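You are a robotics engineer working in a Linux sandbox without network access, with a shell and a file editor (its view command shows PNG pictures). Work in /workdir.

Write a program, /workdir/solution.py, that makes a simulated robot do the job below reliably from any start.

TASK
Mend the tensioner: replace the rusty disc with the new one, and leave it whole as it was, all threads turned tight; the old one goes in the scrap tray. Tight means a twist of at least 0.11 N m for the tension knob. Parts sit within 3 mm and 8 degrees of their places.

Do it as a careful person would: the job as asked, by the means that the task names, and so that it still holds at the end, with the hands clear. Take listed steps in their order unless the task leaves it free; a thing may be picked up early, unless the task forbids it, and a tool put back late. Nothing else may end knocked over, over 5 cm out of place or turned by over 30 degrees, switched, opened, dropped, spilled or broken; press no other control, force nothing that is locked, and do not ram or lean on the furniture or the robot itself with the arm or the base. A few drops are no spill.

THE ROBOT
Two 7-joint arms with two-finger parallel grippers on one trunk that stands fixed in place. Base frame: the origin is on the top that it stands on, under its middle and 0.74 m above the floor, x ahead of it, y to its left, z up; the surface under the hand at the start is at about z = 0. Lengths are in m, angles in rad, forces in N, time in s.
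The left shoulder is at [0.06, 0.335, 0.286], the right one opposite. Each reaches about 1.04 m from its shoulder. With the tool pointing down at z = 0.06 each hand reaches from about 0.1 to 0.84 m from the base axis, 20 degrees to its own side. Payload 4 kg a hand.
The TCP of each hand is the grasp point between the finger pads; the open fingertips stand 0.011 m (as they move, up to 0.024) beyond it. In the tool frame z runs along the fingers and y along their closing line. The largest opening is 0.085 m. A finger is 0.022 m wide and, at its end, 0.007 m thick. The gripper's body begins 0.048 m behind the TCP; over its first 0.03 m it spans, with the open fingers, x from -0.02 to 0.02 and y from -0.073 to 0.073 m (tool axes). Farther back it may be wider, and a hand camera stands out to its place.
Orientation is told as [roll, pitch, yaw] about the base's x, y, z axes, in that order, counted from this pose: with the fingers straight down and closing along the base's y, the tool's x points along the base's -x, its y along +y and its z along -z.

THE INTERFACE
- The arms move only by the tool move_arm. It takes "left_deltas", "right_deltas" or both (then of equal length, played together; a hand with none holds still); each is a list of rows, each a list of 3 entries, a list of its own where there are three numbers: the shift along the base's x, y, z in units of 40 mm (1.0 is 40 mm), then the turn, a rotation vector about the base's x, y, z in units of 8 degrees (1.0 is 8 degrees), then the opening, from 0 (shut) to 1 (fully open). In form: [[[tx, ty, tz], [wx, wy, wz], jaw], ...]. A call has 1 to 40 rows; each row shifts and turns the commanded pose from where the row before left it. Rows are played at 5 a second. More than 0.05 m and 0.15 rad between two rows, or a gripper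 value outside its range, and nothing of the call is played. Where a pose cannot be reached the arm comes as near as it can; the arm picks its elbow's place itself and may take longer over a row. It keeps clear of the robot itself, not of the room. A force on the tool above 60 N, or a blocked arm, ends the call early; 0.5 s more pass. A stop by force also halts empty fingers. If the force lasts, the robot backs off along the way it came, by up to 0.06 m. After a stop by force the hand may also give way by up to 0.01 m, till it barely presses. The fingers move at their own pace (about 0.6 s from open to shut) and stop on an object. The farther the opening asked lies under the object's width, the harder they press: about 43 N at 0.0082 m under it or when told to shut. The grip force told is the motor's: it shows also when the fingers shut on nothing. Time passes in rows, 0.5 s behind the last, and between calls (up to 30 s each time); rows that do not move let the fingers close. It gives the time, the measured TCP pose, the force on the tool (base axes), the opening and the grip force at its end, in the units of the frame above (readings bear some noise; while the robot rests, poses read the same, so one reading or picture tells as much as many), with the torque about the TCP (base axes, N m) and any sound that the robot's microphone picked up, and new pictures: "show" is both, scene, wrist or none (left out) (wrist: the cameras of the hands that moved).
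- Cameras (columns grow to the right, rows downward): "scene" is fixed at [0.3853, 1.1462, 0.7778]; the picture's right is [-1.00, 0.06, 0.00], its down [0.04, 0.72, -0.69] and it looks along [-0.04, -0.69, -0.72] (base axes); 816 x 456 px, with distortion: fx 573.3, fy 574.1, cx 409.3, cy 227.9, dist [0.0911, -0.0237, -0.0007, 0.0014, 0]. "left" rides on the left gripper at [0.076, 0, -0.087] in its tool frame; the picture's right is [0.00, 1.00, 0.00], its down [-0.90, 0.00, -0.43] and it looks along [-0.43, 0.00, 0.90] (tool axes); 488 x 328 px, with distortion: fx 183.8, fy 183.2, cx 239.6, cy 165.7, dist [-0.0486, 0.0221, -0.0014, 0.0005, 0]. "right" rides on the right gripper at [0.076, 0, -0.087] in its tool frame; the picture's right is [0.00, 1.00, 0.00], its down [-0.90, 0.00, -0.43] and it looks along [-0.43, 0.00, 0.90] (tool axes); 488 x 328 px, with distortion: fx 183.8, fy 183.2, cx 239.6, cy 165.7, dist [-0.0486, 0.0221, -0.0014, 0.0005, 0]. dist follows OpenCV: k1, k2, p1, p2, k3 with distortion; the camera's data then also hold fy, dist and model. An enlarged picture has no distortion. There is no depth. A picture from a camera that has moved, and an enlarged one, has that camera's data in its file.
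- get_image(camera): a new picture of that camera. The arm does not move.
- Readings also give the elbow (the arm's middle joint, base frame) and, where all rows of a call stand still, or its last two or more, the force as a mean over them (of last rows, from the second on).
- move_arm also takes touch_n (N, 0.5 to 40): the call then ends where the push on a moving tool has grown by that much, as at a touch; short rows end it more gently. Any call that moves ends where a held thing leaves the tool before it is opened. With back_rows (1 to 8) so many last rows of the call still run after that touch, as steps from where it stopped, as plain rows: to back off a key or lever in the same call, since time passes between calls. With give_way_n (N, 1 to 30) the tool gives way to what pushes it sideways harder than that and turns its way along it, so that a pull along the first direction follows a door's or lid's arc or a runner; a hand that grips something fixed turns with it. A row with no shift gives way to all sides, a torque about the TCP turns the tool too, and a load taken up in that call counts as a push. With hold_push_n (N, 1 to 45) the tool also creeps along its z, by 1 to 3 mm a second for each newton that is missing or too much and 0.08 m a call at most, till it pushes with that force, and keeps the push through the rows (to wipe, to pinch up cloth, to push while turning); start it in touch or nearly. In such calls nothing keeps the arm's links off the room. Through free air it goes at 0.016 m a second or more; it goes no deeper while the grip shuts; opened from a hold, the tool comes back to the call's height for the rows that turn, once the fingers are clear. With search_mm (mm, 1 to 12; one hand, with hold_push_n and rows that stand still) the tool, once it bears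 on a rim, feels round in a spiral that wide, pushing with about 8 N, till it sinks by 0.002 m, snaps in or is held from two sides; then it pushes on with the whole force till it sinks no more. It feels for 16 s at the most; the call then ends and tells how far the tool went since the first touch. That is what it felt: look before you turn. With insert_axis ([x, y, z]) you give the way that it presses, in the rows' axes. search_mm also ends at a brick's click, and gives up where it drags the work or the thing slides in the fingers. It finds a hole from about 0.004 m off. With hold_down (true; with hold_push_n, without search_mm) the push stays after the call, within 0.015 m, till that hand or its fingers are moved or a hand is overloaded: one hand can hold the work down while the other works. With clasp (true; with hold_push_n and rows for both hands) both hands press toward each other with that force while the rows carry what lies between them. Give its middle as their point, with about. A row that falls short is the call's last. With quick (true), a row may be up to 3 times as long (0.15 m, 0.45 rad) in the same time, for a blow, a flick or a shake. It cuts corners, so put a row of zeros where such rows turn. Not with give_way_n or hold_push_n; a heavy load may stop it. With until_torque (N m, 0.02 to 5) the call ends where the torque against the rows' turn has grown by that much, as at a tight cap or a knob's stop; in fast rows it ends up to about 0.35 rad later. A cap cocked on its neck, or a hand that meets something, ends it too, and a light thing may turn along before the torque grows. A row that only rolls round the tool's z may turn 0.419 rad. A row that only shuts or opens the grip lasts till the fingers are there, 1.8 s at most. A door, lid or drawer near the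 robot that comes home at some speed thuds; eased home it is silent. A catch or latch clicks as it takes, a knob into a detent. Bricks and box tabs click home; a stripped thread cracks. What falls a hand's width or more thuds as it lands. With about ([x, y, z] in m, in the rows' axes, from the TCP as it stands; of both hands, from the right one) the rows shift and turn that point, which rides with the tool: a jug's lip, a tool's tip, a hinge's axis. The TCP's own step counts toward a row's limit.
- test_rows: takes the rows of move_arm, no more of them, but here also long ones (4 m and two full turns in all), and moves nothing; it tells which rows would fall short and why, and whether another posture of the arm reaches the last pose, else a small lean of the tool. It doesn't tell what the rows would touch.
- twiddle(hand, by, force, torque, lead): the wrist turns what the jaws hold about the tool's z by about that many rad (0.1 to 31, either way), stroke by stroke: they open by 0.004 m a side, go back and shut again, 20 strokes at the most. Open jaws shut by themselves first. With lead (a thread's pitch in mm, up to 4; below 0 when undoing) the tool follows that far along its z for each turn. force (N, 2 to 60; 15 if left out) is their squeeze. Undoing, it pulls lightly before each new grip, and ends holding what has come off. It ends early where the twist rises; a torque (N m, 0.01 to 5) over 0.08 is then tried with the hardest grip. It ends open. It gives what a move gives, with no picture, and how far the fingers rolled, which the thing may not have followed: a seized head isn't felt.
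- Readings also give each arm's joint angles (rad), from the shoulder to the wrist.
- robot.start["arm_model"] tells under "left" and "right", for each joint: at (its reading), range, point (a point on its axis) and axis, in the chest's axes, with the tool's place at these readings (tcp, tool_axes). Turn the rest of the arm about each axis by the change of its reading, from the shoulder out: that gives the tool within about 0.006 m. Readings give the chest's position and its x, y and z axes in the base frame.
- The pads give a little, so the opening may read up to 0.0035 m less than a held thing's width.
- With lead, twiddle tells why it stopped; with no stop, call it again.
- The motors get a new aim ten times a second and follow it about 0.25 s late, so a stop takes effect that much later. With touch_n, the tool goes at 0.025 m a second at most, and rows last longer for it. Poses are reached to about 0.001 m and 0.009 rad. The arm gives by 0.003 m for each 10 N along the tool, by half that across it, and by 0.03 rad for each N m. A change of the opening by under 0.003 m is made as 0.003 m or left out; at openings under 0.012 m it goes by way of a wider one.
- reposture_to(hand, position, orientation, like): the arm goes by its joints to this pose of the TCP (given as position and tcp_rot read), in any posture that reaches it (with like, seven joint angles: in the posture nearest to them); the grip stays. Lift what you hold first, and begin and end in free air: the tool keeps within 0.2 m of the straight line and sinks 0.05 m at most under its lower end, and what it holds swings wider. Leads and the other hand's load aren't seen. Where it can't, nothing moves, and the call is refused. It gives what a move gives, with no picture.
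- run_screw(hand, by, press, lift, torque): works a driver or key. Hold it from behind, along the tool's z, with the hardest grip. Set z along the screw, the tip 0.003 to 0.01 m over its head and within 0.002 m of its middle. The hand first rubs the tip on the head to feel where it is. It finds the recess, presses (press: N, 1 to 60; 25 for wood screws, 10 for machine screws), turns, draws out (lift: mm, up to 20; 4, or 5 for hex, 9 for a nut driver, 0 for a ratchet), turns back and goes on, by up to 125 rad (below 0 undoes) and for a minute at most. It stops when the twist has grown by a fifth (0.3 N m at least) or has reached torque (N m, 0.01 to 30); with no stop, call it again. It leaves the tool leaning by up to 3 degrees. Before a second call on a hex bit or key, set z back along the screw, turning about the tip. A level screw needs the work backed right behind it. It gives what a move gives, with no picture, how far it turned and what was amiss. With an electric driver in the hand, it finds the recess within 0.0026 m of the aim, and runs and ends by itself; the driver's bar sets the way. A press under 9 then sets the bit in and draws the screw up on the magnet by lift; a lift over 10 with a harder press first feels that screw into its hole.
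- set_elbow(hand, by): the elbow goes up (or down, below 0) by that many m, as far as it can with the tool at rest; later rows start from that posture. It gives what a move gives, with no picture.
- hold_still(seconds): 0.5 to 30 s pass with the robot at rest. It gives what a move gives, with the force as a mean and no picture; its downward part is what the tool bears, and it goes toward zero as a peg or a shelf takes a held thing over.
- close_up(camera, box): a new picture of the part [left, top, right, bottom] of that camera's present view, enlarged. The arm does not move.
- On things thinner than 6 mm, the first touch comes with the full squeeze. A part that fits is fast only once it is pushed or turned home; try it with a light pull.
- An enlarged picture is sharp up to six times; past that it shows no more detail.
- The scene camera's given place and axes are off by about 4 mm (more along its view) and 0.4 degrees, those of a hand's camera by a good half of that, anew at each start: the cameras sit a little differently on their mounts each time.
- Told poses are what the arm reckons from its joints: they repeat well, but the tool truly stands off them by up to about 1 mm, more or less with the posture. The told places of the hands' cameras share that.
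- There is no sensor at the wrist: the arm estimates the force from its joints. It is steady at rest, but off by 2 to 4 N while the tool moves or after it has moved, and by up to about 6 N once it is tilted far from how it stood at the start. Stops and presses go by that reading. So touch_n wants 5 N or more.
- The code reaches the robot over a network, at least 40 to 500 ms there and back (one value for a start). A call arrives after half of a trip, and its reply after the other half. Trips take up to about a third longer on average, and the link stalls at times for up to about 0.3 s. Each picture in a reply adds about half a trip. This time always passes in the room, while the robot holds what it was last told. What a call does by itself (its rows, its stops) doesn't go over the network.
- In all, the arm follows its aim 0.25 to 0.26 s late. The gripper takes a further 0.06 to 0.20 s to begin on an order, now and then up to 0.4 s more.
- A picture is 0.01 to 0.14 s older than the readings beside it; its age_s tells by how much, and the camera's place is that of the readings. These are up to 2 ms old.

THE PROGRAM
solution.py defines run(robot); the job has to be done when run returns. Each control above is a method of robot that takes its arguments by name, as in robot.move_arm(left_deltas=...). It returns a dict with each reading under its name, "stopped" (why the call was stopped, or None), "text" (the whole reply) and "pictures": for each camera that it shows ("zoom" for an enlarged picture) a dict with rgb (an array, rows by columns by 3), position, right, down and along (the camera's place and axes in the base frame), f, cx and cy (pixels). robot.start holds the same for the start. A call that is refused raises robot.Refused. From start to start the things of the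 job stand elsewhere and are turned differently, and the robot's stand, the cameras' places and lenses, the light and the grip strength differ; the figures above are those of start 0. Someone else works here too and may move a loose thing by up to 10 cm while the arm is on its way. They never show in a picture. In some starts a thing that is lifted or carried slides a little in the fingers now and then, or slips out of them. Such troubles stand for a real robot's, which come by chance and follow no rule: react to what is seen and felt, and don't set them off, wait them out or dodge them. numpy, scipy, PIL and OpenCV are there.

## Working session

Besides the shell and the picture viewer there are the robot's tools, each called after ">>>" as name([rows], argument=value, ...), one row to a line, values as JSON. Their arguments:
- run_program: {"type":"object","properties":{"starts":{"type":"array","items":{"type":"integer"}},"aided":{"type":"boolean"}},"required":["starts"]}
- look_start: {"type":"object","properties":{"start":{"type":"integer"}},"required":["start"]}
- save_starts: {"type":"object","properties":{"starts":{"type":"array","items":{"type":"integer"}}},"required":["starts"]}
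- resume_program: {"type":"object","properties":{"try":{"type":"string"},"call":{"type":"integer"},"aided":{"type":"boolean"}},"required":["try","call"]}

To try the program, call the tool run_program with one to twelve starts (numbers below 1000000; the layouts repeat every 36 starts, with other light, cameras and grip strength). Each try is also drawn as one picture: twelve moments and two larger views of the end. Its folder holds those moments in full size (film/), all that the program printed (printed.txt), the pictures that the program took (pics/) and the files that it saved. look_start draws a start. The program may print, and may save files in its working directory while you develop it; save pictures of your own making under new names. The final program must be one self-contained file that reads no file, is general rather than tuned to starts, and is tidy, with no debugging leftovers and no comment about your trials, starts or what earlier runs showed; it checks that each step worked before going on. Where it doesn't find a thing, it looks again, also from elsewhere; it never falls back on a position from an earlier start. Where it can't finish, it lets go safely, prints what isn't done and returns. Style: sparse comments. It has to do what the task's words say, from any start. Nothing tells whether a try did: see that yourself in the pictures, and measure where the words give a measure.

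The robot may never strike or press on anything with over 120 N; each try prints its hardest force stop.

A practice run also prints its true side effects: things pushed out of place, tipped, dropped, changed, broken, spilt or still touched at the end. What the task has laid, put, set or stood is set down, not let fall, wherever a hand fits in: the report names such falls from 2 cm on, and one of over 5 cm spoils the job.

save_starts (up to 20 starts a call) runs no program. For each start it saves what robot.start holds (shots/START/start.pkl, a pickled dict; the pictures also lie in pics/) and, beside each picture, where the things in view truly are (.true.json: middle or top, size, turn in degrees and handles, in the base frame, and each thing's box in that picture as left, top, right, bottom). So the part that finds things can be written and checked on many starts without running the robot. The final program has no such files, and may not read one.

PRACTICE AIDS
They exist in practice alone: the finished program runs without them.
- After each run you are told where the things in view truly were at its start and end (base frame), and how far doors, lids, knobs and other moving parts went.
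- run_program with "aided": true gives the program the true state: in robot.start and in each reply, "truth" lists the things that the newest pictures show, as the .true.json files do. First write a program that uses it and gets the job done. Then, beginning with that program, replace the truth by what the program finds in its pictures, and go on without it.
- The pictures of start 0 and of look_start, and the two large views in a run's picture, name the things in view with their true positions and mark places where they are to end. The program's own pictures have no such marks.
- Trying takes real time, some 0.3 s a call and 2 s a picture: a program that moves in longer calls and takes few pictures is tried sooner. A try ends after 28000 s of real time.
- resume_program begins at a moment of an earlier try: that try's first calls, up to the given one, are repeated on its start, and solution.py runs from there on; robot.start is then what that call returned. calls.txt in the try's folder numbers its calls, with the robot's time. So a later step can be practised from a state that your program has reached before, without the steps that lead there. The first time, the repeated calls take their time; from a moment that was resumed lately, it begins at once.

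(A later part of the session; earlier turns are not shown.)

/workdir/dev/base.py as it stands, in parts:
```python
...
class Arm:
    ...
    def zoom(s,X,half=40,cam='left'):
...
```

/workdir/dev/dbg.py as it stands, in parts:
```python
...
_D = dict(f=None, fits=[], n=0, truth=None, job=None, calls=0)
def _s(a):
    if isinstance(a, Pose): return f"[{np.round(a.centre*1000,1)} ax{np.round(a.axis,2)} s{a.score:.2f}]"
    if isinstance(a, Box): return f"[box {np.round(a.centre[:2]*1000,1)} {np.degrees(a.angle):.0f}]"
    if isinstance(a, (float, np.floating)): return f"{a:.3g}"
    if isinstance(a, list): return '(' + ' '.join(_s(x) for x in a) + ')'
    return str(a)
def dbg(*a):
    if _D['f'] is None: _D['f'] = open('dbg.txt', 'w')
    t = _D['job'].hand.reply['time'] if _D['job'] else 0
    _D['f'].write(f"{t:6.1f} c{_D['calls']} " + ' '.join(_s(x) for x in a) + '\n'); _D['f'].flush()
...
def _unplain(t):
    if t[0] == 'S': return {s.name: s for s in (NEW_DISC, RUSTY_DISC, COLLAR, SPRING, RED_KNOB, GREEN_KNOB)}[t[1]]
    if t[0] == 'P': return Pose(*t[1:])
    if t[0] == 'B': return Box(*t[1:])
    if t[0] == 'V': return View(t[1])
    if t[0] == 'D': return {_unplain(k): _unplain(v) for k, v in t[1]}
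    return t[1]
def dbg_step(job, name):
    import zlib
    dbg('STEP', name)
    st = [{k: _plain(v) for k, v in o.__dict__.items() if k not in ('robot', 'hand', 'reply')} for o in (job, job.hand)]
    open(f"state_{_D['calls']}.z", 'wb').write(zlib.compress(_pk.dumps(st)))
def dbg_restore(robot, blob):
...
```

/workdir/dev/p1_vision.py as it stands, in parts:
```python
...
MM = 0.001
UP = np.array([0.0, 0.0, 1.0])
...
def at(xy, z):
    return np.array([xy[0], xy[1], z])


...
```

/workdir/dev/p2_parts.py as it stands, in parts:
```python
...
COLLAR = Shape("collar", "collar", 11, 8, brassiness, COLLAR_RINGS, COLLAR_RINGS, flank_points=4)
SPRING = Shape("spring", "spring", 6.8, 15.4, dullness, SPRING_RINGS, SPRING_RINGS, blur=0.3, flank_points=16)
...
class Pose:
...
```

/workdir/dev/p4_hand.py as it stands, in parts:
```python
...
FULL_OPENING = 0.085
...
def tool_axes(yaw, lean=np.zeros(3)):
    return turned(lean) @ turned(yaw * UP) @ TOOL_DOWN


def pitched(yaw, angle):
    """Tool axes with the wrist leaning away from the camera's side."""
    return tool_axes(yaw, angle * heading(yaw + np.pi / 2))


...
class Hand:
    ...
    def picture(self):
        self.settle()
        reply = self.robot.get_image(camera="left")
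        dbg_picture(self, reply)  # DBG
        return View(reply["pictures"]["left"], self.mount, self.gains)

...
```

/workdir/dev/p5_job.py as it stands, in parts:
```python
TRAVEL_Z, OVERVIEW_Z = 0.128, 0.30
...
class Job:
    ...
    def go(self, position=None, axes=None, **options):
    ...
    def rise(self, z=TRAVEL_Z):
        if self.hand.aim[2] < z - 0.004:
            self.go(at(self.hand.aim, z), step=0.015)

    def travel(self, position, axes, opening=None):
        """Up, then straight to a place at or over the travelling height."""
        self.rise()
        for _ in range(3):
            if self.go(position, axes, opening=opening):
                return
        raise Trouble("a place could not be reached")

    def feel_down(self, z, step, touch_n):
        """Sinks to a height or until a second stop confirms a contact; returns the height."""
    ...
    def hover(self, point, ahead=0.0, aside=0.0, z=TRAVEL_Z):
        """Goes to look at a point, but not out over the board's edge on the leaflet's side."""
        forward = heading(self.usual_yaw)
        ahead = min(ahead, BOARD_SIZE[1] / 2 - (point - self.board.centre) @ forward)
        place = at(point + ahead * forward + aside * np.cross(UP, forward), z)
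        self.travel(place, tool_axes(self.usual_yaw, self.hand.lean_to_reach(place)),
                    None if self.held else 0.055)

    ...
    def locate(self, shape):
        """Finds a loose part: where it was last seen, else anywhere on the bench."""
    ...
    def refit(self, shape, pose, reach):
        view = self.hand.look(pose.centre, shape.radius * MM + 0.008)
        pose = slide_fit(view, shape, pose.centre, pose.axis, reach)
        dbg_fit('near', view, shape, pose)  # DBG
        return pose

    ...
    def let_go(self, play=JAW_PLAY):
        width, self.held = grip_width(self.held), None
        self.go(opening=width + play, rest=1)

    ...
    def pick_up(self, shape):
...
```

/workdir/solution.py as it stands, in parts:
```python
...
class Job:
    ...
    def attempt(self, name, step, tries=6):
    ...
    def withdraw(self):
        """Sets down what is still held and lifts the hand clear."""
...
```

View /workdir/pics/a.png

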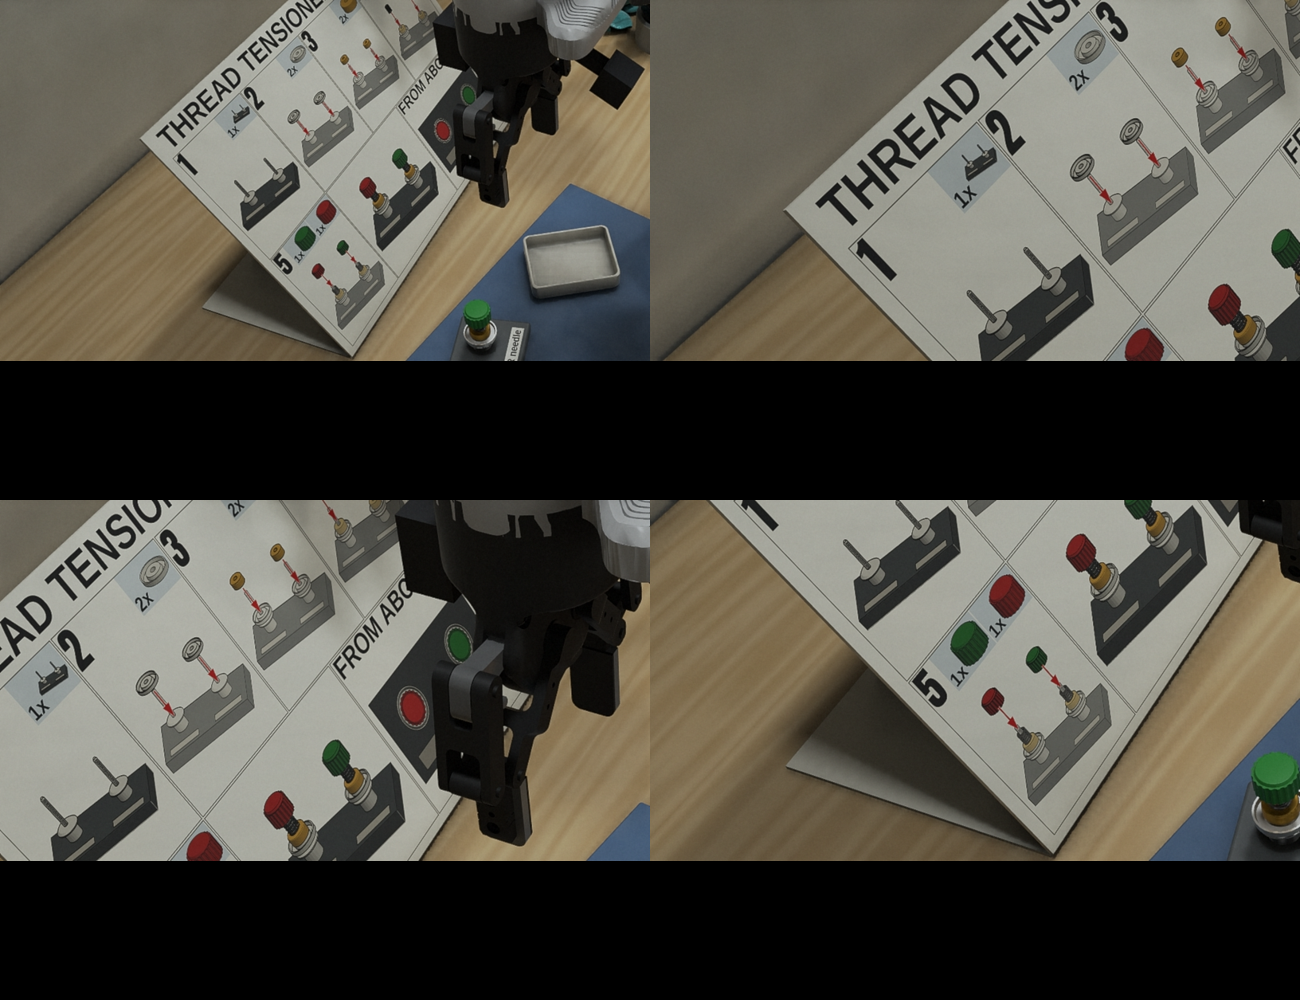

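```bash
cd /workdir && for s in 22 23 25 26 27 28 30 31 51; do echo $s $(grep STEP runs/014_start$s/dbg.txt | awk '{print $2}'); done; grep -v "   mv" runs/014_start51/dbg.txt | grep -A14 TROUBLE | cut -c1-200
cat > dev/build.py <<'EOF'
import glob,sys,re
src=''.join(open(f).read() for f in sorted(glob.glob('dev/p[0-9]_*.py')))
if len(sys.argv)>1 and sys.argv[1]=='final':
    src=''.join(l for l in src.splitlines(True) if not l.rstrip().endswith('# DBG'))
else:
    src+=open('dev/dbg.py').read()+'\nSTATES={}\n'
    import base64
    for f in sys.argv[1:]: src+=('\nSTATES[%r]=%r\n'%(f,base64.b64encode(open(f,'rb').read())) if f.endswith('.z') else open(f).read())
compile(src,'solution.py','exec'); open('solution.py','w').write(src); print(len(src.splitlines()),'lines')
EOF
cat >> dev/dbg.py <<'EOF'
def dbg_pick(robot):
    import zlib, base64
    def miss(k):
        st = _pk.loads(zlib.decompress(base64.b64decode(STATES[k])))
        return np.linalg.norm(_unplain(st[1]['aim']) - robot.start['left_position'])
    k = min(STATES, key=miss)
    print('state', k, round(miss(k) * 1000, 1))
    return k, dbg_restore(robot, STATES[k])
def dbg_rest(job, first, last=None):
    steps = job.steps()
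    names = [n for n, _ in steps]
    steps = steps[names.index(first):names.index(last or first) + 1]
    try:
        for s in steps:
            dbg_step(job, s[0])
            job.attempt(*s)
        print('ok')
    except GiveUp as r:
        print('gave up', r)
    job.withdraw()
EOF
```

```text
22 c4 c25 c44 c67 c90 c117 c151 c185 c218
23 c3 c24 c42 c65 c88 c115 c149 c183 c216
25 c3 c24 c42 c65 c88 c115 c148 c182 c216
26 c3 c24 c43 c66 c89 c116 c149 c182 c216
27 c3 c24 c42 c65 c88 c115 c149 c182 c216
28 c3 c24 c42 c65 c88 c115 c149 c183 c217
30 c3 c24 c43 c66 c89 c116 c149 c183 c216
31 c3 c24 c49 c72 c95 c122 c156 c189 c223
51 c3 c24 c43 c66 c89 c116 c149 c182 c216
 549.3 c237 TROUBLE tightening the knob it slipped out of the fingers
 551.9 c240 #50 post post [[462.7 505.5  75. ] ax[0. 0. 1.] s0.39]  [[463.3 505.2  44. ] ax[0. 0. 1.] s0.60]
 551.9 c240 #50 seated red knob [[460.5 503.2  75. ] ax[0. 0. 1.] s0.00]  0
 557.3 c246 resting [[528.4 567.6  17. ] ax[0. 0. 1.] s0.44] leaning [[528.5 567.5  16.7] ax[-0.01  0.01  1.  ] s0.44]
 557.3 c246 #51 inspect red knob [[528.4 567.6  17. ] ax[0. 0. 1.] s0.44]  True
 557.3 c246 #52 inspect red knob [[528.4 567.6  17. ] ax[0. 0. 1.] s0.44] 
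 564.0 c250 #53 near red knob [[528.3 568.1  17. ] ax[0. 0. 1.] s0.46] 
 569.7 c255 #54 near red knob [[528.8 568.6  17. ] ax[0. 0. 1.] s0.35] 
 576.1 c260 #55 post post [[462.7 505.4  75. ] ax[0. 0. 1.] s0.41]  [[463.3 505.3  44. ] ax[0. 0. 1.] s0.58]
 584.9 c266 thread 0 [0.18 0.53 5.6 ] 10
 589.6 c271 #56 post post [[461.9 505.6  75. ] ax[0. 0. 1.] s0.03]  [[463.3 505.2  44. ] ax[0. 0. 1.] s0.45]
 589.6 c271 #56 seated red knob [[462.9 505.4  83.3] ax[0. 0. 1.] s0.45]  1
 659.7 c274 twiddle {'by': 31, 'lead': 1.0, 'force': 25, 'torque': 0.28} [463.2 505.8  96.4] 0.0389 18 None (fingers rolled: 17.977 strokes: 6)
 719.7 c275 twiddle {'by': 31, 'lead': 1.0, 'force': 25, 'torque': 0.28} [464.1 505.3  94.1] 0.0389 12.9 None (fingers rolled: 12.915 strokes: 5)
 771.3 c276 twiddle {'by': 31, 'lead': 1.0, 'force': 25, 'torque': 0.28} [463.5 505.3  93. ] 0.0385 6.96 the twist at the wrist rose to the torque asked for (fingers rolled: 6.964 strokes: 5)
```

```bash
cd /workdir && cat > dev/h_topple.py <<'EOF'

def run(robot):
    key, job = dbg_pick(robot)
    shape = SPRING if 'start22' in key else COLLAR if 'start25' in key else job.knob
    spot = job.lying[shape].centre
    job.pick_up(shape)
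    yaw = job.usual_yaw + np.pi
    lean = np.radians({'spring': 62, 'knob': 75, 'collar': 84}[shape.kind])
    axes = pitched(yaw, lean)
    job.travel(at(spot, TRAVEL_Z), tool_axes(yaw))
    job.travel(at(spot - axes @ job.in_hand.centre, TRAVEL_Z), axes)
    print('lean ok', job.hand.reply['left_joint angles'])
    job.feel_down(0.025, 0.004, 8)
    print(job.hand.position)
    job.let_go()
    job.go(rest=5)
    job.rise()
    job.lying[shape] = Pose(spot, UP)
    job.hover(spot, 0.04)
    job.hand.picture()
    print([(t['name'], t['centre'], t['tilt']) for t in _D['truth']])
    dbg_step(job, 'toppled')
EOF
python3 dev/build.py dev/h_topple.py runs/014_start22/state_185.z runs/014_start23/state_216.z runs/014_start25/state_148.z
```

```text
1423 lines
```

>>> resume_program(try="014_start22", call=185, aided=true)

```text
start 22: the program crashed; ended at 505 s after 27 calls; force stops 0; side effects: none; picture: runs/016_start22/film.png
truly, at the start (base frame, m): tensioner plate middle [0.321, 0.615, 0.045], turned -164.0 degrees; disc middle [0.367, 0.711, 0.024], turned -135.0 degrees; pressure collar middle [0.362, 0.618, 0.051], turned -164.0 degrees; disc middle [0.285, 0.596, 0.044], turned -164.0 degrees; pressure collar middle [0.285, 0.596, 0.051], turned -164.0 degrees; tension knob middle [0.362, 0.618, 0.078], turned -164.0 degrees; tension knob middle [0.285, 0.596, 0.078], turned -164.0 degrees; rusty disc middle [0.362, 0.618, 0.044], turned -164.0 degrees; scrap top [0.22, 0.483, 0.013], turned 165.0 degrees; tensioner leaflet middle [0.413, 0.302, 0.133], turned -132.0 degrees; scrap tray middle [0.22, 0.483, 0.02], turned 165.0 degrees; repair board middle [0.277, 0.576, 0.016], turned -135.0 degrees
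truly, at the end (base frame, m): tensioner plate middle [0.321, 0.615, 0.045], turned -164.0 degrees; disc middle [0.362, 0.617, 0.044], turned -134.0 degrees; pressure collar middle [0.363, 0.618, 0.051], turned -164.0 degrees; tension spring middle [0.29, 0.698, 0.016], turned 47.0 degrees; disc middle [0.285, 0.596, 0.044], turned -164.0 degrees; pressure collar middle [0.285, 0.596, 0.051], turned -164.0 degrees; tension spring middle [0.285, 0.596, 0.062], turned -164.0 degrees; tension knob middle [0.439, 0.649, 0.017], turned -152.0 degrees; tension knob middle [0.285, 0.596, 0.078], turned -164.0 degrees; rusty disc middle [0.217, 0.482, 0.016], turned 166.0 degrees; scrap top [0.22, 0.483, 0.013], turned 165.0 degrees; repair board middle [0.277, 0.576, 0.016], turned -135.0 degrees; scrap tray middle [0.22, 0.483, 0.02], turned 165.0 degrees; tensioner leaflet middle [0.413, 0.302, 0.133], turned -132.0 degrees
state runs/014_start22/state_185.z 0.7
lean ok [1.051, -1.765, 1.353, 1.398, 0.721, 1.604, 1.382]
[0.29 0.71 0.03]
Traceback (most recent call last):
  File "solution.py", line 1416, in run
    print([(t['name'], t['centre'], t['tilt']) for t in _D['truth']])
                       ~^^^^^^^^^^
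KeyError: 'centre'
```

>>> resume_program(try="014_start23", call=216, aided=true)

```text
start 23: the program crashed; ended at 553 s after 27 calls; force stops 0; side effects: none; picture: runs/017_start23/film.png
truly, at the start (base frame, m): tensioner plate middle [0.389, 0.554, 0.045], turned -148.0 degrees; disc middle [0.434, 0.65, 0.024], turned -134.0 degrees; pressure collar middle [0.427, 0.568, 0.051], turned -148.0 degrees; disc middle [0.359, 0.526, 0.044], turned -148.0 degrees; pressure collar middle [0.359, 0.526, 0.051], turned -148.0 degrees; tension knob middle [0.427, 0.568, 0.078], turned -148.0 degrees; tension knob middle [0.359, 0.526, 0.078], turned -148.0 degrees; rusty disc middle [0.427, 0.568, 0.044], turned -148.0 degrees; scrap top [0.266, 0.401, 0.013], turned -145.0 degrees; tensioner leaflet middle [0.458, 0.224, 0.133], turned -140.0 degrees; repair board middle [0.344, 0.515, 0.016], turned -134.0 degrees; scrap tray middle [0.266, 0.401, 0.02], turned -145.0 degrees
truly, at the end (base frame, m): tensioner plate middle [0.39, 0.553, 0.045], turned -149.0 degrees; disc middle [0.428, 0.567, 0.044], turned -116.0 degrees; pressure collar middle [0.428, 0.568, 0.051], turned -150.0 degrees; tension spring middle [0.429, 0.567, 0.063], turned -149.0 degrees; disc middle [0.359, 0.526, 0.044], turned -149.0 degrees; pressure collar middle [0.359, 0.526, 0.051], turned -149.0 degrees; tension spring middle [0.359, 0.526, 0.062], turned -149.0 degrees; tension knob middle [0.503, 0.612, 0.022], turned 46.0 degrees; tension knob middle [0.359, 0.526, 0.078], turned -149.0 degrees; rusty disc middle [0.268, 0.403, 0.016], turned -149.0 degrees; scrap top [0.266, 0.401, 0.013], turned -145.0 degrees; repair board middle [0.344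, 0.515, 0.016], turned -134.0 degrees; tensioner leaflet middle [0.458, 0.224, 0.133], turned -140.0 degrees; scrap tray middle [0.266, 0.401, 0.02], turned -145.0 degrees
state runs/014_start23/state_216.z 0.7
lean ok [-1.585, 1.307, -0.815, 1.454, -0.489, 1.098, 2.206]
[0.49 0.62 0.04]
Traceback (most recent call last):
  File "solution.py", line 1416, in run
    print([(t['name'], t['centre'], t['tilt']) for t in _D['truth']])
                       ~^^^^^^^^^^
KeyError: 'centre'
```

>>> resume_program(try="014_start25", call=148, aided=true)

```text
start 25: the program crashed; ended at 469 s after 28 calls; force stops 0; side effects: none; picture: runs/018_start25/film.png
truly, at the start (base frame, m): tensioner plate middle [0.402, 0.558, 0.045], turned -125.0 degrees; disc middle [0.515, 0.695, 0.024], turned -134.0 degrees; pressure collar middle [0.431, 0.586, 0.051], turned -125.0 degrees; disc middle [0.385, 0.521, 0.044], turned -125.0 degrees; pressure collar middle [0.385, 0.521, 0.051], turned -125.0 degrees; tension spring middle [0.385, 0.521, 0.062], turned -125.0 degrees; tension knob middle [0.431, 0.586, 0.078], turned -125.0 degrees; tension knob middle [0.385, 0.521, 0.078], turned -125.0 degrees; rusty disc middle [0.431, 0.586, 0.044], turned -125.0 degrees; scrap top [0.282, 0.455, 0.013], turned -134.0 degrees; repair board middle [0.425, 0.559, 0.016], turned -134.0 degrees; tensioner leaflet middle [0.46, 0.234, 0.133], turned -131.0 degrees; scrap tray middle [0.282, 0.455, 0.02], turned -134.0 degrees
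truly, at the end (base frame, m): tensioner plate middle [0.402, 0.558, 0.045], turned -126.0 degrees; disc middle [0.431, 0.586, 0.044], turned -134.0 degrees; pressure collar middle [0.504, 0.635, 0.013], turned -5.0 degrees; tension spring middle [0.449, 0.678, 0.017], turned -125.0 degrees; disc middle [0.385, 0.521, 0.044], turned -126.0 degrees; pressure collar middle [0.385, 0.521, 0.051], turned -126.0 degrees; tension spring middle [0.385, 0.521, 0.062], turned -126.0 degrees; tension knob middle [0.497, 0.542, 0.017], turned -117.0 degrees; tension knob middle [0.385, 0.521, 0.078], turned -126.0 degrees; rusty disc middle [0.278, 0.456, 0.016], turned -124.0 degrees; scrap top [0.282, 0.455, 0.013], turned -134.0 degrees; repair board middle [0.425, 0.56, 0.016], turned -134.0 degrees; scrap tray middle [0.282, 0.455, 0.02], turned -134.0 degrees; tensioner leaflet middle [0.46, 0.234, 0.133], turned -131.0 degrees
state runs/014_start25/state_148.z 0.7
lean ok [-1.569, 1.431, -0.824, 1.318, -0.532, 1.232, 2.244]
[0.5  0.64 0.05]
Traceback (most recent call last):
  File "solution.py", line 1416, in run
    print([(t['name'], t['centre'], t['tilt']) for t in _D['truth']])
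                       ~^^^^^^^^^^
KeyError: 'centre'
```

```bash
cd /workdir && ls runs/016_start22 runs/016_start22/film runs/016_start22/pics; tail -3 runs/016_start22/calls.txt; tail -12 runs/016_start22/dbg.txt | cut -c1-200; python3 -c "
from PIL import Image
import glob
W=Image.new('RGB',(1224,800))
for j,r in enumerate(['016_start22','017_start23','018_start25']):
    fs=sorted(glob.glob(f'runs/{r}/film/*'))
    for i,f in enumerate([fs[-4],fs[-3]]):
        a=Image.open(f); a.thumbnail((408,260)); W.paste(a,(j*408,i*240))
    a=Image.open(sorted(glob.glob(f'runs/{r}/pics/*left.png'))[-1]); a.thumbnail((408,300)); W.paste(a,(j*408,490))
W.save('pics/a.png')
"
```

```text
runs/016_start22:
calls.txt
dbg.txt
film
film.png
fits.pkl
pics
printed.txt
solution.py

runs/016_start22/film:
00_0s.png
01_17s.png
02_32s.png
03_114s.png
04_253s.png
05_281s.png
06_298s.png
07_332s.png
08_372s.png
09_413s.png
10_459s.png
11_505s.png

runs/016_start22/pics:
204_zoom.json
204_zoom.png
208_zoom.json
208_zoom.png
211_zoom.json
211_zoom.png
215_zoom.json
215_zoom.png
220_zoom.json
220_zoom.png
233_left.json
233_left.png
210 504.0 s move_arm
211 505.1 s hold_still
212 505.2 s get_image
 473.4 c13    mv [296.6 698.7  35. ] err [0.  0.1 0.4] yaw -0.78 lean 0 w 14.1 F (0.5 0.1 0.9) j7 -2.12   
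 474.4 c15 #4 near spring [[297.  698.1  16.7] ax[0. 0. 1.] s0.41] E[ 0.   0.1 -0.3] tilt0
 475.9 c16    mv [296.8 699.   50.3] err [0.2 0.4 0.5] yaw -0.78 lean 0 w 14.1 F (1.8 -0.8 -1.2) j7 -2.09   
 477.7 c17    mv [296.6 699.3 128.3] err [-0.1  0.6  0.3] yaw -0.78 lean 0 w 14.1 F (1.9 0.8 -0.4) j7 -1.98   
 482.9 c18    mv [296.9 698.9 128.2] err [0.4 0.6 0.2] yaw 2.37 lean 0 w 14.1 F (2 0.9 -0.1) j7 0.756   
 485.0 c19    mv [285.5 709.7 127.8] err [ 0.3  0.3 -0.2] yaw 2.37 lean 62 w 14.1 F (1.3 2.8 2.2) j7 1.38   
 491.1 c20    mv [285.  709.7  30. ] err [-0.3  0.2  5. ] yaw 2.37 lean 62 w 14.1 F (1 3 2.3) j7 1.52 {'touch_n': 8} stopped in row 26 (left hand): the force on the tool changed by as much as was aske
 492.4 c21    mv [285.2 709.8  30.1] err [0.  0.3 5.1] yaw 2.37 lean 62 w 14.1 F (0.9 2.4 2.8) j7 1.52 {'touch_n': 8} stopped in row 3 (left hand): the force on the tool changed by as much as was aske
 493.5 c22    mv [285.2 709.8  30. ] err [ 0.   0.2 -0.1] yaw 2.37 lean 62 w 25.9 F (0.7 2.3 2.1) j7 1.52   
 495.3 c23    mv [285.2 709.8  30.1] err [0.  0.1 0. ] yaw 2.37 lean 62 w 25.9 F (0.8 2.4 2.1) j7 1.52   
 497.3 c24    mv [285.2 710.  128.3] err [0.  0.3 0.3] yaw 2.37 lean 62 w 25.9 F (1.5 2.1 2.4) j7 1.39   
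 504.0 c25    mv [325.8 669.6 128.6] err [ 0.7 -0.8  0.6] yaw -0.77 lean 0 w 54.8 F (1.2 0.4 2.7) j7 -1.86   
```

View /workdir/pics/a.png

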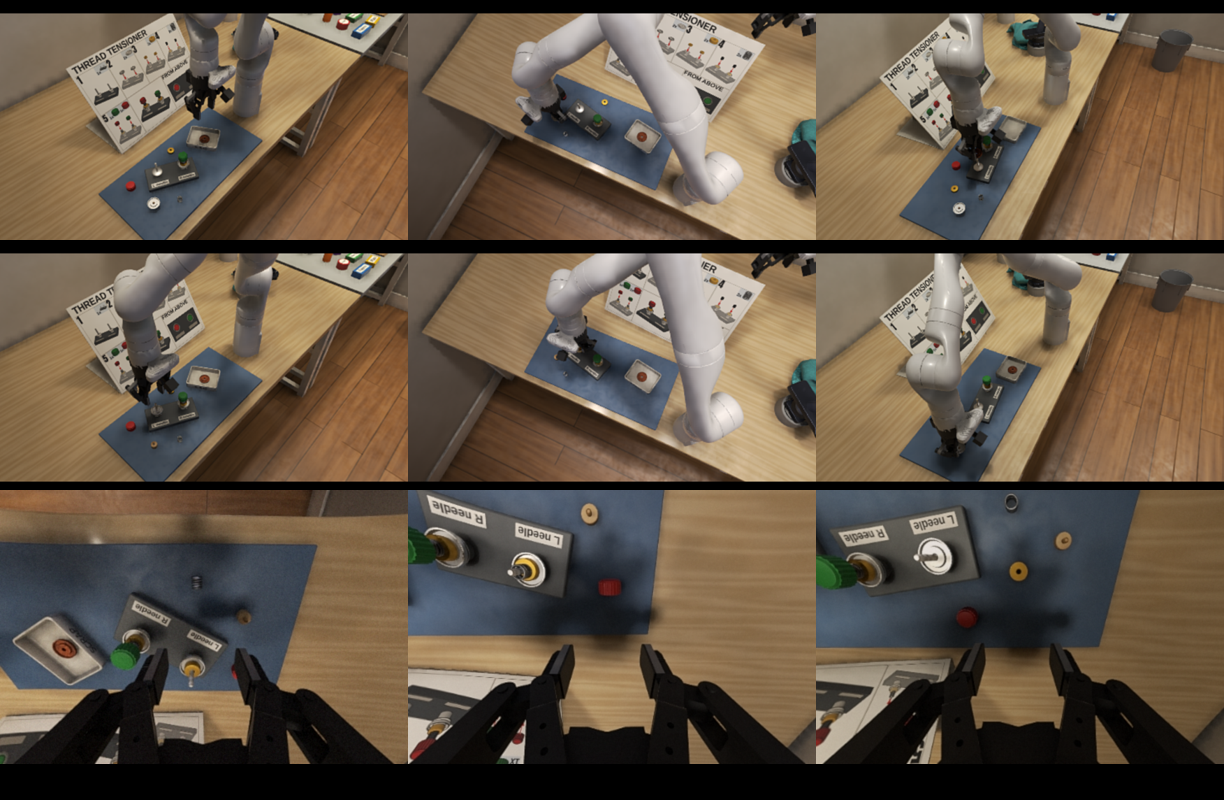

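```bash
cd /workdir && tail -1 runs/017_start23/calls.txt; tail -1 runs/018_start25/calls.txt; cat >> dev/dbg.py <<'EOF'
def dbg_sync(robot, part):
    job = dbg_restore(robot, STATES[[k for k in STATES if part in k][0]])
    h = job.hand
    h.aim, h.aim_axes, h.opening = h.position, h.axes, min(h.width, FULL_OPENING)
    return job
def dbg_truth(job):
    job.hand.picture()
    print([(t['name'], t['centre'], t['tilt']) for t in _D['truth'] or [] if 'centre' in t and t['centre'][2] < 0.035 and 'board' not in t['name'] and 'tray' not in t['name']])
EOF
cat > dev/h2.py <<'EOF'

def run(robot):
    t = round(robot.start['time'])
    if t == 505:
        job = dbg_sync(robot, 'start22')
        dbg_rest(job, 'putting on the spring')
    else:
        job = dbg_sync(robot, 'start23' if t > 540 else 'start25')
        shape = job.knob if t > 540 else COLLAR
        dbg_truth(job)
        pose = job.locate(shape)
        print(_s(pose))
        for turn in np.radians([0, 45, 90, 135, 180, 225, 270, 315]):
            yaw = job.usual_yaw + turn
            job.travel(at(pose.centre, TRAVEL_Z), tool_axes(yaw))
            job.refit(shape, pose, 2 * MM)
            if t < 540: break
EOF
python3 dev/build.py dev/h2.py runs/014_start22/state_185.z runs/014_start23/state_216.z runs/014_start25/state_148.z
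```

```text
243 552.9 s get_image
176 469.1 s get_image
1426 lines
```

>>> resume_program(try="016_start22", call=212, aided=true)

```text
start 22: the program ran to its end; ended at 795 s after 204 calls; force stops 0; side effects: none; picture: runs/019_start22/film.png
truly, at the start (base frame, m): tensioner plate middle [0.321, 0.615, 0.045], turned -164.0 degrees; disc middle [0.367, 0.711, 0.024], turned -135.0 degrees; pressure collar middle [0.362, 0.618, 0.051], turned -164.0 degrees; disc middle [0.285, 0.596, 0.044], turned -164.0 degrees; pressure collar middle [0.285, 0.596, 0.051], turned -164.0 degrees; tension knob middle [0.362, 0.618, 0.078], turned -164.0 degrees; tension knob middle [0.285, 0.596, 0.078], turned -164.0 degrees; rusty disc middle [0.362, 0.618, 0.044], turned -164.0 degrees; scrap top [0.22, 0.483, 0.013], turned 165.0 degrees; tensioner leaflet middle [0.413, 0.302, 0.133], turned -132.0 degrees; scrap tray middle [0.22, 0.483, 0.02], turned 165.0 degrees; repair board middle [0.277, 0.576, 0.016], turned -135.0 degrees
truly, at the end (base frame, m): tensioner plate middle [0.321, 0.615, 0.045], turned -164.0 degrees; disc middle [0.362, 0.618, 0.044], turned -134.0 degrees; pressure collar middle [0.363, 0.618, 0.051], turned -164.0 degrees; tension spring middle [0.295, 0.7, 0.016], turned 45.0 degrees; disc middle [0.285, 0.596, 0.044], turned -164.0 degrees; pressure collar middle [0.285, 0.596, 0.051], turned -164.0 degrees; tension spring middle [0.285, 0.596, 0.062], turned -164.0 degrees; tension knob middle [0.439, 0.649, 0.017], turned -152.0 degrees; tension knob middle [0.285, 0.596, 0.078], turned -164.0 degrees; rusty disc middle [0.217, 0.482, 0.016], turned 166.0 degrees; scrap top [0.22, 0.483, 0.013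], turned 165.0 degrees; repair board middle [0.277, 0.576, 0.016], turned -135.0 degrees; scrap tray middle [0.22, 0.483, 0.02], turned 165.0 degrees; tensioner leaflet middle [0.413, 0.302, 0.133], turned -132.0 degrees
putting on the spring: a place could not be reached
putting on the spring: it does not go onto the post
putting on the spring: a place could not be reached
putting on the spring: it does not go onto the post
putting on the spring: a place could not be reached
putting on the spring: it does not go onto the post
gave up putting on the spring failed 6 times
```

>>> resume_program(try="017_start23", call=243, aided=true)

```text
start 23: the program ran to its end; ended at 590 s after 32 calls; force stops 0; side effects: none; picture: runs/020_start23/film.png
truly, at the start (base frame, m): tensioner plate middle [0.389, 0.554, 0.045], turned -148.0 degrees; disc middle [0.434, 0.65, 0.024], turned -134.0 degrees; pressure collar middle [0.427, 0.568, 0.051], turned -148.0 degrees; disc middle [0.359, 0.526, 0.044], turned -148.0 degrees; pressure collar middle [0.359, 0.526, 0.051], turned -148.0 degrees; tension knob middle [0.427, 0.568, 0.078], turned -148.0 degrees; tension knob middle [0.359, 0.526, 0.078], turned -148.0 degrees; rusty disc middle [0.427, 0.568, 0.044], turned -148.0 degrees; scrap top [0.266, 0.401, 0.013], turned -145.0 degrees; tensioner leaflet middle [0.458, 0.224, 0.133], turned -140.0 degrees; repair board middle [0.344, 0.515, 0.016], turned -134.0 degrees; scrap tray middle [0.266, 0.401, 0.02], turned -145.0 degrees
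truly, at the end (base frame, m): tensioner plate middle [0.39, 0.553, 0.045], turned -149.0 degrees; disc middle [0.428, 0.567, 0.044], turned -116.0 degrees; pressure collar middle [0.428, 0.568, 0.051], turned -150.0 degrees; tension spring middle [0.429, 0.567, 0.063], turned -149.0 degrees; disc middle [0.359, 0.526, 0.044], turned -149.0 degrees; pressure collar middle [0.359, 0.526, 0.051], turned -149.0 degrees; tension spring middle [0.359, 0.526, 0.062], turned -149.0 degrees; tension knob middle [0.503, 0.612, 0.022], turned 46.0 degrees; tension knob middle [0.359, 0.526, 0.078], turned -149.0 degrees; rusty disc middle [0.268, 0.403, 0.016], turned -149.0 degrees; scrap top [0.266, 0.401, 0.013], turned -145.0 degrees; repair board middle [0.344, 0.515, 0.016], turned -134.0 degrees; tensioner leaflet middle [0.458, 0.224, 0.133], turned -140.0 degrees; scrap tray middle [0.266, 0.401, 0.02], turned -145.0 degrees
[('tension knob', [0.503, 0.612, 0.022], 89), ('rusty disc', [0.268, 0.403, 0.016], 0)]
[[502.5 611.6  23. ] ax[-0.71  0.7   0.11] s0.50]
```

>>> resume_program(try="018_start25", call=176, aided=true)

```text
start 25: the program ran to its end; ended at 478 s after 11 calls; force stops 0; side effects: none; picture: runs/021_start25/film.png
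truly, at the start (base frame, m): tensioner plate middle [0.402, 0.558, 0.045], turned -125.0 degrees; disc middle [0.515, 0.695, 0.024], turned -134.0 degrees; pressure collar middle [0.431, 0.586, 0.051], turned -125.0 degrees; disc middle [0.385, 0.521, 0.044], turned -125.0 degrees; pressure collar middle [0.385, 0.521, 0.051], turned -125.0 degrees; tension spring middle [0.385, 0.521, 0.062], turned -125.0 degrees; tension knob middle [0.431, 0.586, 0.078], turned -125.0 degrees; tension knob middle [0.385, 0.521, 0.078], turned -125.0 degrees; rusty disc middle [0.431, 0.586, 0.044], turned -125.0 degrees; scrap top [0.282, 0.455, 0.013], turned -134.0 degrees; repair board middle [0.425, 0.559, 0.016], turned -134.0 degrees; tensioner leaflet middle [0.46, 0.234, 0.133], turned -131.0 degrees; scrap tray middle [0.282, 0.455, 0.02], turned -134.0 degrees
truly, at the end (base frame, m): tensioner plate middle [0.402, 0.558, 0.045], turned -126.0 degrees; disc middle [0.431, 0.586, 0.044], turned -134.0 degrees; pressure collar middle [0.504, 0.635, 0.013], turned -5.0 degrees; tension spring middle [0.449, 0.678, 0.017], turned -125.0 degrees; disc middle [0.385, 0.521, 0.044], turned -126.0 degrees; pressure collar middle [0.385, 0.521, 0.051], turned -126.0 degrees; tension spring middle [0.385, 0.521, 0.062], turned -126.0 degrees; tension knob middle [0.497, 0.542, 0.017], turned -117.0 degrees; tension knob middle [0.385, 0.521, 0.078], turned -126.0 degrees; rusty disc middle [0.278, 0.456, 0.016], turned -124.0 degrees; scrap top [0.282, 0.455, 0.013], turned -134.0 degrees; repair board middle [0.425, 0.56, 0.016], turned -134.0 degrees; scrap tray middle [0.282, 0.455, 0.02], turned -134.0 degrees; tensioner leaflet middle [0.46, 0.234, 0.133], turned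 -131.0 degrees
[('pressure collar', [0.504, 0.635, 0.013], 180), ('tension spring', [0.449, 0.678, 0.017], 0), ('tension knob', [0.497, 0.542, 0.017], 0), ('rusty disc', [0.278, 0.456, 0.016], 0)]
[[503.5 635.2  13. ] ax[0. 0. 1.] s0.47]
```

```bash
cd /workdir && sed -n 1,62p runs/019_start22/dbg.txt | cut -c1-190; grep -v "   mv" runs/020_start23/dbg.txt | cut -c1-170; grep -v "   mv" runs/021_start25/dbg.txt | cut -c1-170
python3 - <<'EOF'
from PIL import Image
import glob
W=Image.new('RGB',(1280,860))
fs=sorted(glob.glob('runs/020_start23/pics/*zoom.png'))+sorted(glob.glob('runs/021_start25/pics/*zoom.png'))+sorted(glob.glob('runs/019_start22/pics/*zoom.png'))[:3]
for i,f in enumerate(fs[:16]):
    a=Image.open(f); a.thumbnail((320,215)); W.paste(a,((i%4)*320,(i//4)*215))
W.save('pics/a.png')
EOF
```

```text
 505.2 c0 STEP putting on the spring
 506.4 c1    mv [372.4 606.6 127.2] err [-0.1 -0.6 -0.8] yaw -0.77 lean 0 w 54.8 F (1.5 1.1 -1.5) j7 -2.06   
 507.5 c3 #1 post post [[362.  617.6  75. ] ax[0. 0. 1.] s0.39]  [[362.4 617.4  44. ] ax[0. 0. 1.] s0.51]
 507.5 c3 #1 seated spring [[359.8 615.4  62.7] ax[0. 0. 1.] s0.21] E[74.8 19.4  0.7] tilt0 0.473
 508.9 c4    mv [335.5 660.1 127.7] err [-0.4  0.2 -0.3] yaw -0.77 lean 0 w 54.8 F (2.7 0.3 -0.2) j7 -1.9   
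 511.2 c7    mv [275.7 719.3 127.7] err [ 0.6 -0.  -0.3] yaw -0.77 lean 0 w 54.8 F (2.4 0.6 -0.6) j7 -1.71   
 512.3 c9 resting [[289.8 697.5  15.8] ax[-0.72  0.69  0.  ] s0.29] leaning [[289.8 697.5  15.7] ax[-0.72  0.69  0.02] s0.29]
 512.3 c9 #2 inspect spring [[289.8 697.5  15.8] ax[-0.72  0.69  0.  ] s0.29] E[-0.2 -0.5 -0.2] tilt90 False
 512.3 c9 #3 inspect spring [[289.8 697.5  15.8] ax[-0.72  0.69  0.  ] s0.29] E[-0.2 -0.5 -0.2] tilt90
 514.5 c10    mv [317.9 676.7 147.9] err [-0.1 -0.7 -0.1] yaw -0.77 lean 0 w 54.8 F (0.4 1.4 0.5) j7 -1.82   
 515.5 c12 guesses 4 spring ([[289.7 697.7  15.8] ax[-0.71  0.71  0.  ] s0.30] [[282.2 762.1   7.7] ax[0. 0. 1.] s0.17] [[243.1 722.    7.7] ax[0. 0. 1.] s0.16] [[305.6 643.   29.8] ax[0.97 
 517.9 c13    mv [328.7 659.7 127.6] err [-0.4  0.4 -0.4] yaw -0.77 lean 0 w 54.8 F (2 0 0.6) j7 -1.89   
 520.2 c16    mv [268.  719.3 127.7] err [-0.3  0.6 -0.3] yaw -0.77 lean 0 w 54.8 F (1.7 2 0.8) j7 -1.7   
 521.3 c18 resting [[289.8 697.8  15.8] ax[-0.73  0.68  0.  ] s0.32] leaning [[289.7 697.9  16.1] ax[-0.73  0.68  0.01] s0.32]
 521.3 c18 #5 inspect spring [[289.8 697.8  15.8] ax[-0.73  0.68  0.  ] s0.32] E[-0.2 -0.2 -0.2] tilt90 True
 521.3 c18 #6 inspect spring [[289.8 697.8  15.8] ax[-0.73  0.68  0.  ] s0.32] E[-0.2 -0.2 -0.2] tilt90
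 523.6 c19    mv [285.9 701.6 127.8] err [ 0.   0.2 -0.2] yaw -0.75 lean 15 w 25.9 F (-0.2 1 2.3) j7 -1.53   
 527.1 c20    mv [286.4 701.3  55.8] err [ 0.5 -0.2  0.6] yaw -0.75 lean 15 w 25.9 F (1.7 0.5 1.6) j7 -1.57 {'touch_n': 10}  
 528.2 c22 #7 near spring [[289.5 697.6  15.8] ax[-0.73  0.68  0.  ] s0.38] E[-0.5 -0.4 -0.2] tilt90
 529.1 c23    mv [285.5 701.9  53.6] err [-0.1  0.7  0.2] yaw -0.75 lean 15 w 25.9 F (1.9 0.9 1.7) j7 -1.57   
 530.9 c24    mv [285.9 701.   35.8] err [ 0.3 -0.4  0.2] yaw -0.75 lean 15 w 25.9 F (2.3 1.7 1.3) j7 -1.58 {'touch_n': 8}  
 532.3 c25    mv [285.8 701.   35.8] err [ 0.1 -0.3  0.1] yaw -0.75 lean 15 w 14.1 F (2.4 2.2 2.1) j7 -1.58   
 533.3 c27 #8 near spring [[289.7 697.9  15.8] ax[-0.73  0.68  0.  ] s0.39] E[-0.3  0.9 -0.2] tilt90
 535.5 c28    mv [285.9 700.8 128.6] err [ 0.2 -0.4  0.6] yaw -0.75 lean 15 w 14.1 F (2.6 1.7 0.4) j7 -1.54   
 542.5 c29    mv [295.7 698.1 128.6] err [-0.7 -0.1  0.6] yaw 1.32 lean 0 w 14.1 F (1.6 0.5 -0.3) j7 1.79   
 543.6 c31 park [296.37 698.17   9.  ] 1 0
 546.2 c32    mv [300.1 712.9 129.2] err [-0.9 -1.7  1.2] yaw 1.32 lean 49 w 14.1 F (0.8 1.2 1) j7 2.58   (left hand out of reach, approached as far as the arm can: row 7 (row 7: joint 6 at 
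 547.3 c33    mv [300.  713.2 128.7] err [-1.  -1.4  0.7] yaw 1.32 lean 50 w 14.1 F (2.8 1.3 -0.5) j7 2.71   (left hand out of reach, approached as far as the arm can: row 1 (row 1: joint 6 
 548.1 c34    mv [300.  713.4 128.9] err [-1.  -1.2  0.9] yaw 1.32 lean 51 w 14.1 F (2.2 2.1 -0.2) j7 2.79   (left hand out of reach, approached as far as the arm can: row 1 (row 1: joint 6 
 548.1 c34 TROUBLE putting on the spring a place could not be reached
 556.1 c35    mv [373.4 606.5 128. ] err [ 0.7 -0.7  0. ] yaw -0.77 lean 0 w 14.1 F (1.6 -0.6 0.1) j7 -1.92   
 557.2 c37 #10 post post [[361.9 617.5  75. ] ax[0. 0. 1.] s0.49]  [[362.3 617.3  44. ] ax[0. 0. 1.] s0.55]
 558.3 c38    mv [362.8 616.3 128.2] err [ 0.9 -0.7  0.2] yaw -0.78 lean 0 w 14.1 F (3.9 -1.4 -1.2) j7 -1.88   
 559.7 c39    mv [362.3 616.3 112.3] err [ 0.2 -0.5  0. ] yaw -0.78 lean 0 w 14.1 F (3.7 1.3 0.5) j7 -1.9 {'touch_n': 8}  
 560.6 c40    mv [362.4 616.4 112.7] err [ 0.5 -0.6  0.4] yaw -0.78 lean 0 w 14.1 F (3.6 1.1 0.6) j7 -1.9   
 562.9 c41    mv [362.4 616.4 108. ] err [ 0.4 -0.4  3.2] yaw -0.78 lean 0 w 14.1 F (2.7 1 1.6) j7 -1.91 {'touch_n': 6} stopped in row 8 (left hand): the force on the tool changed by as much
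 564.5 c42    mv [362.5 616.5 107.9] err [ 0.4 -0.2  3.1] yaw -0.78 lean 0 w 14.1 F (2.9 0.3 1.2) j7 -1.91 {'touch_n': 6} stopped in row 4 (left hand): the force on the tool changed by as mu
 564.5 c42 thread 0 [ 0.65 -0.47 24.61] 25
 566.2 c43    mv [363.1 616.6 128.5] err [ 0.9 -0.   0.5] yaw -0.78 lean 0 w 14.1 F (2.7 0.9 -0.2) j7 -1.89 {'touch_n': 10}  
 567.0 c44    mv [372.5 607.2 127.9] err [-0.1  0.2 -0.1] yaw -0.77 lean 1 w 14.1 F (1.9 1.5 1.7) j7 -1.94   
 568.1 c46 #11 post post [[361.9 617.6  75. ] ax[0. 0. 1.] s0.46]  [[362.3 617.3  44. ] ax[0. 0. 1.] s0.54]
 569.2 c47    mv [361.6 616.7 127.5] err [-0.3 -0.3 -0.5] yaw -0.77 lean 0 w 14.1 F (3.3 -0.3 0.2) j7 -1.9   
 570.6 c48    mv [362.2 616.4 112. ] err [ 0.4 -0.5 -0.3] yaw -0.77 lean 0 w 14.1 F (2.1 -0.3 0.4) j7 -1.93 {'touch_n': 8}  
 571.4 c49    mv [362.1 616.5 112.4] err [ 0.2 -0.5  0.2] yaw -0.77 lean 0 w 14.1 F (2 -0.2 0.4) j7 -1.93   
 573.6 c50    mv [362.2 617.5 108.2] err [0.3 0.6 3.4] yaw -0.77 lean 0 w 14.1 F (2.5 0.9 1.5) j7 -1.93 {'touch_n': 6} stopped in row 8 (left hand): the force on the tool changed by as much 
 575.1 c51    mv [362.3 617.4 108.1] err [0.3 0.3 3.3] yaw -0.77 lean 0 w 14.1 F (2.2 1.2 1.6) j7 -1.93 {'touch_n': 6} stopped in row 4 (left hand): the force on the tool changed by as much 
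 575.1 c51 thread 1 [ 0.45  0.35 24.81] 25
 576.6 c52    mv [361.8 617.5 127.9] err [-0.3  0.3 -0.1] yaw -0.77 lean 0 w 14.1 F (1.2 0.7 0.1) j7 -1.91 {'touch_n': 10}  
 577.4 c53    mv [372.1 606.9 127.8] err [-0.5 -0.2 -0.2] yaw -0.78 lean 0 w 14.1 F (1.1 1.2 0.8) j7 -1.94   
 578.5 c55 #12 post post [[362.  617.6  75. ] ax[0. 0. 1.] s0.44]  [[362.3 617.4  44. ] ax[0. 0. 1.] s0.53]
 579.6 c56    mv [361.4 617.2 128.4] err [-0.5  0.1  0.4] yaw -0.77 lean 0 w 14.1 F (3.1 -1.3 0.7) j7 -1.91   
 581.0 c57    mv [361.7 616.8 112. ] err [-0.1 -0.3 -0.3] yaw -0.78 lean 0 w 14.1 F (2 0.8 1.3) j7 -1.93 {'touch_n': 8}  
 581.8 c58    mv [361.6 616.7 111.7] err [-0.3 -0.4 -0.5] yaw -0.78 lean 0 w 14.1 F (1.9 0.6 1.5) j7 -1.93   
 584.2 c59    mv [361.6 616.7 108. ] err [-0.2 -0.3  3.2] yaw -0.78 lean 0 w 14.1 F (0.9 2.5 0.7) j7 -1.94 {'touch_n': 6} stopped in row 8 (left hand): the force on the tool changed by as mu
 585.8 c60    mv [361.7 616.8 108. ] err [-0.1 -0.1  3.2] yaw -0.78 lean 0 w 14.1 F (1.6 2.6 1.1) j7 -1.94 {'touch_n': 6} stopped in row 4 (left hand): the force on the tool changed by as mu
 585.8 c60 thread 2 [-0.23 -0.32 24.71] 25
 587.5 c61    mv [362. 617. 128.] err [0.3 0.1 0. ] yaw -0.78 lean 0 w 14.1 F (1.1 0.6 -0.4) j7 -1.92 {'touch_n': 10}  
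 589.5 c62    mv [296.4 698.1 127.5] err [ 0.  -0.1 -0.5] yaw -0.77 lean 0 w 14.1 F (1.2 -0.2 0.9) j7 -1.69   
 590.6 c64 park [296.37 698.17   9.  ] 1 0
 591.4 c65    mv [296.5 697.9 127.5] err [ 0.2  0.2 -0.5] yaw -0.77 lean 0 w 14.1 F (1.4 -0.2 0.5) j7 -1.7   
 595.4 c66    mv [296.3 697.7  46. ] err [-0.1 -0.  -0.1] yaw -0.77 lean 0 w 14.1 F (2.1 -0.7 1.1) j7 -1.77 {'touch_n': 10}  
 598.3 c67    mv [296.3 697.8  38.1] err [-0.1  0.1  9.1] yaw -0.77 lean 0 w 14.1 F (1.3 -0.3 3.9) j7 -1.78 {'touch_n': 6} stopped in row 12 (left hand): the force on the tool changed by as 
 558.6 c8 resting [[503.  611.1  22.4] ax[-0.72  0.69  0.  ] s0.40] leaning [[502.5 611.6  23. ] ax[-0.71  0.7   0.11] s0.50]
 558.6 c8 #2 inspect red knob [[502.5 611.6  23. ] ax[-0.71  0.7   0.11] s0.50] E[-0.5 -0.4  1. ] tilt89 True
 558.6 c8 #3 inspect red knob [[502.5 611.6  23. ] ax[-0.71  0.7   0.11] s0.50] E[-0.5 -0.4  1. ] tilt89
 561.2 c11 #4 near red knob [[502.5 611.6  23. ] ax[-0.71  0.7   0.11] s0.52] E[-0.5 -0.4  1. ] tilt89
 564.3 c14 #5 near red knob [[502.8 611.5  23. ] ax[-0.71  0.7   0.11] s0.50] E[-0.2 -0.5  1. ] tilt89
 567.4 c17 #6 near red knob [[502.2 611.8  23. ] ax[-0.71  0.7   0.11] s0.36] E[-0.8 -0.2  1. ] tilt89
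 577.2 c20 #7 near red knob [[503.5 610.9  23. ] ax[-0.71  0.7   0.11] s0.33] E[ 0.5 -1.1  1. ] tilt89
 580.3 c23 #8 near red knob [[503.6 610.9  23. ] ax[-0.71  0.7   0.11] s0.36] E[ 0.6 -1.1  1. ] tilt89
 583.4 c26 #9 near red knob [[503.6 611.3  23. ] ax[-0.71  0.7   0.11] s0.34] E[ 0.6 -0.7  1. ] tilt89
 586.4 c29 #10 near red knob [[502.8 612.1  23. ] ax[-0.71  0.7   0.11] s0.36] E[-0.2  0.1  1. ] tilt89
 589.5 c32 #11 near red knob [[502.6 611.8  23. ] ax[-0.71  0.7   0.11] s0.52] E[-0.4 -0.2  1. ] tilt89
 474.8 c8 resting [[503.5 635.2  13. ] ax[0. 0. 1.] s0.47] leaning [[503.7 634.9  12.4] ax[-0.01  0.06  1.  ] s0.62]
 474.8 c8 #2 inspect collar [[503.5 635.2  13. ] ax[0. 0. 1.] s0.47] E[-0.5  0.2  0. ] tilt180 True
 474.8 c8 #3 inspect collar [[503.5 635.2  13. ] ax[0. 0. 1.] s0.47] E[-0.5  0.2  0. ] tilt180
 478.2 c11 #4 near collar [[503.6 635.1  13. ] ax[0. 0. 1.] s0.60] E[-0.4  0.1  0. ] tilt180
```

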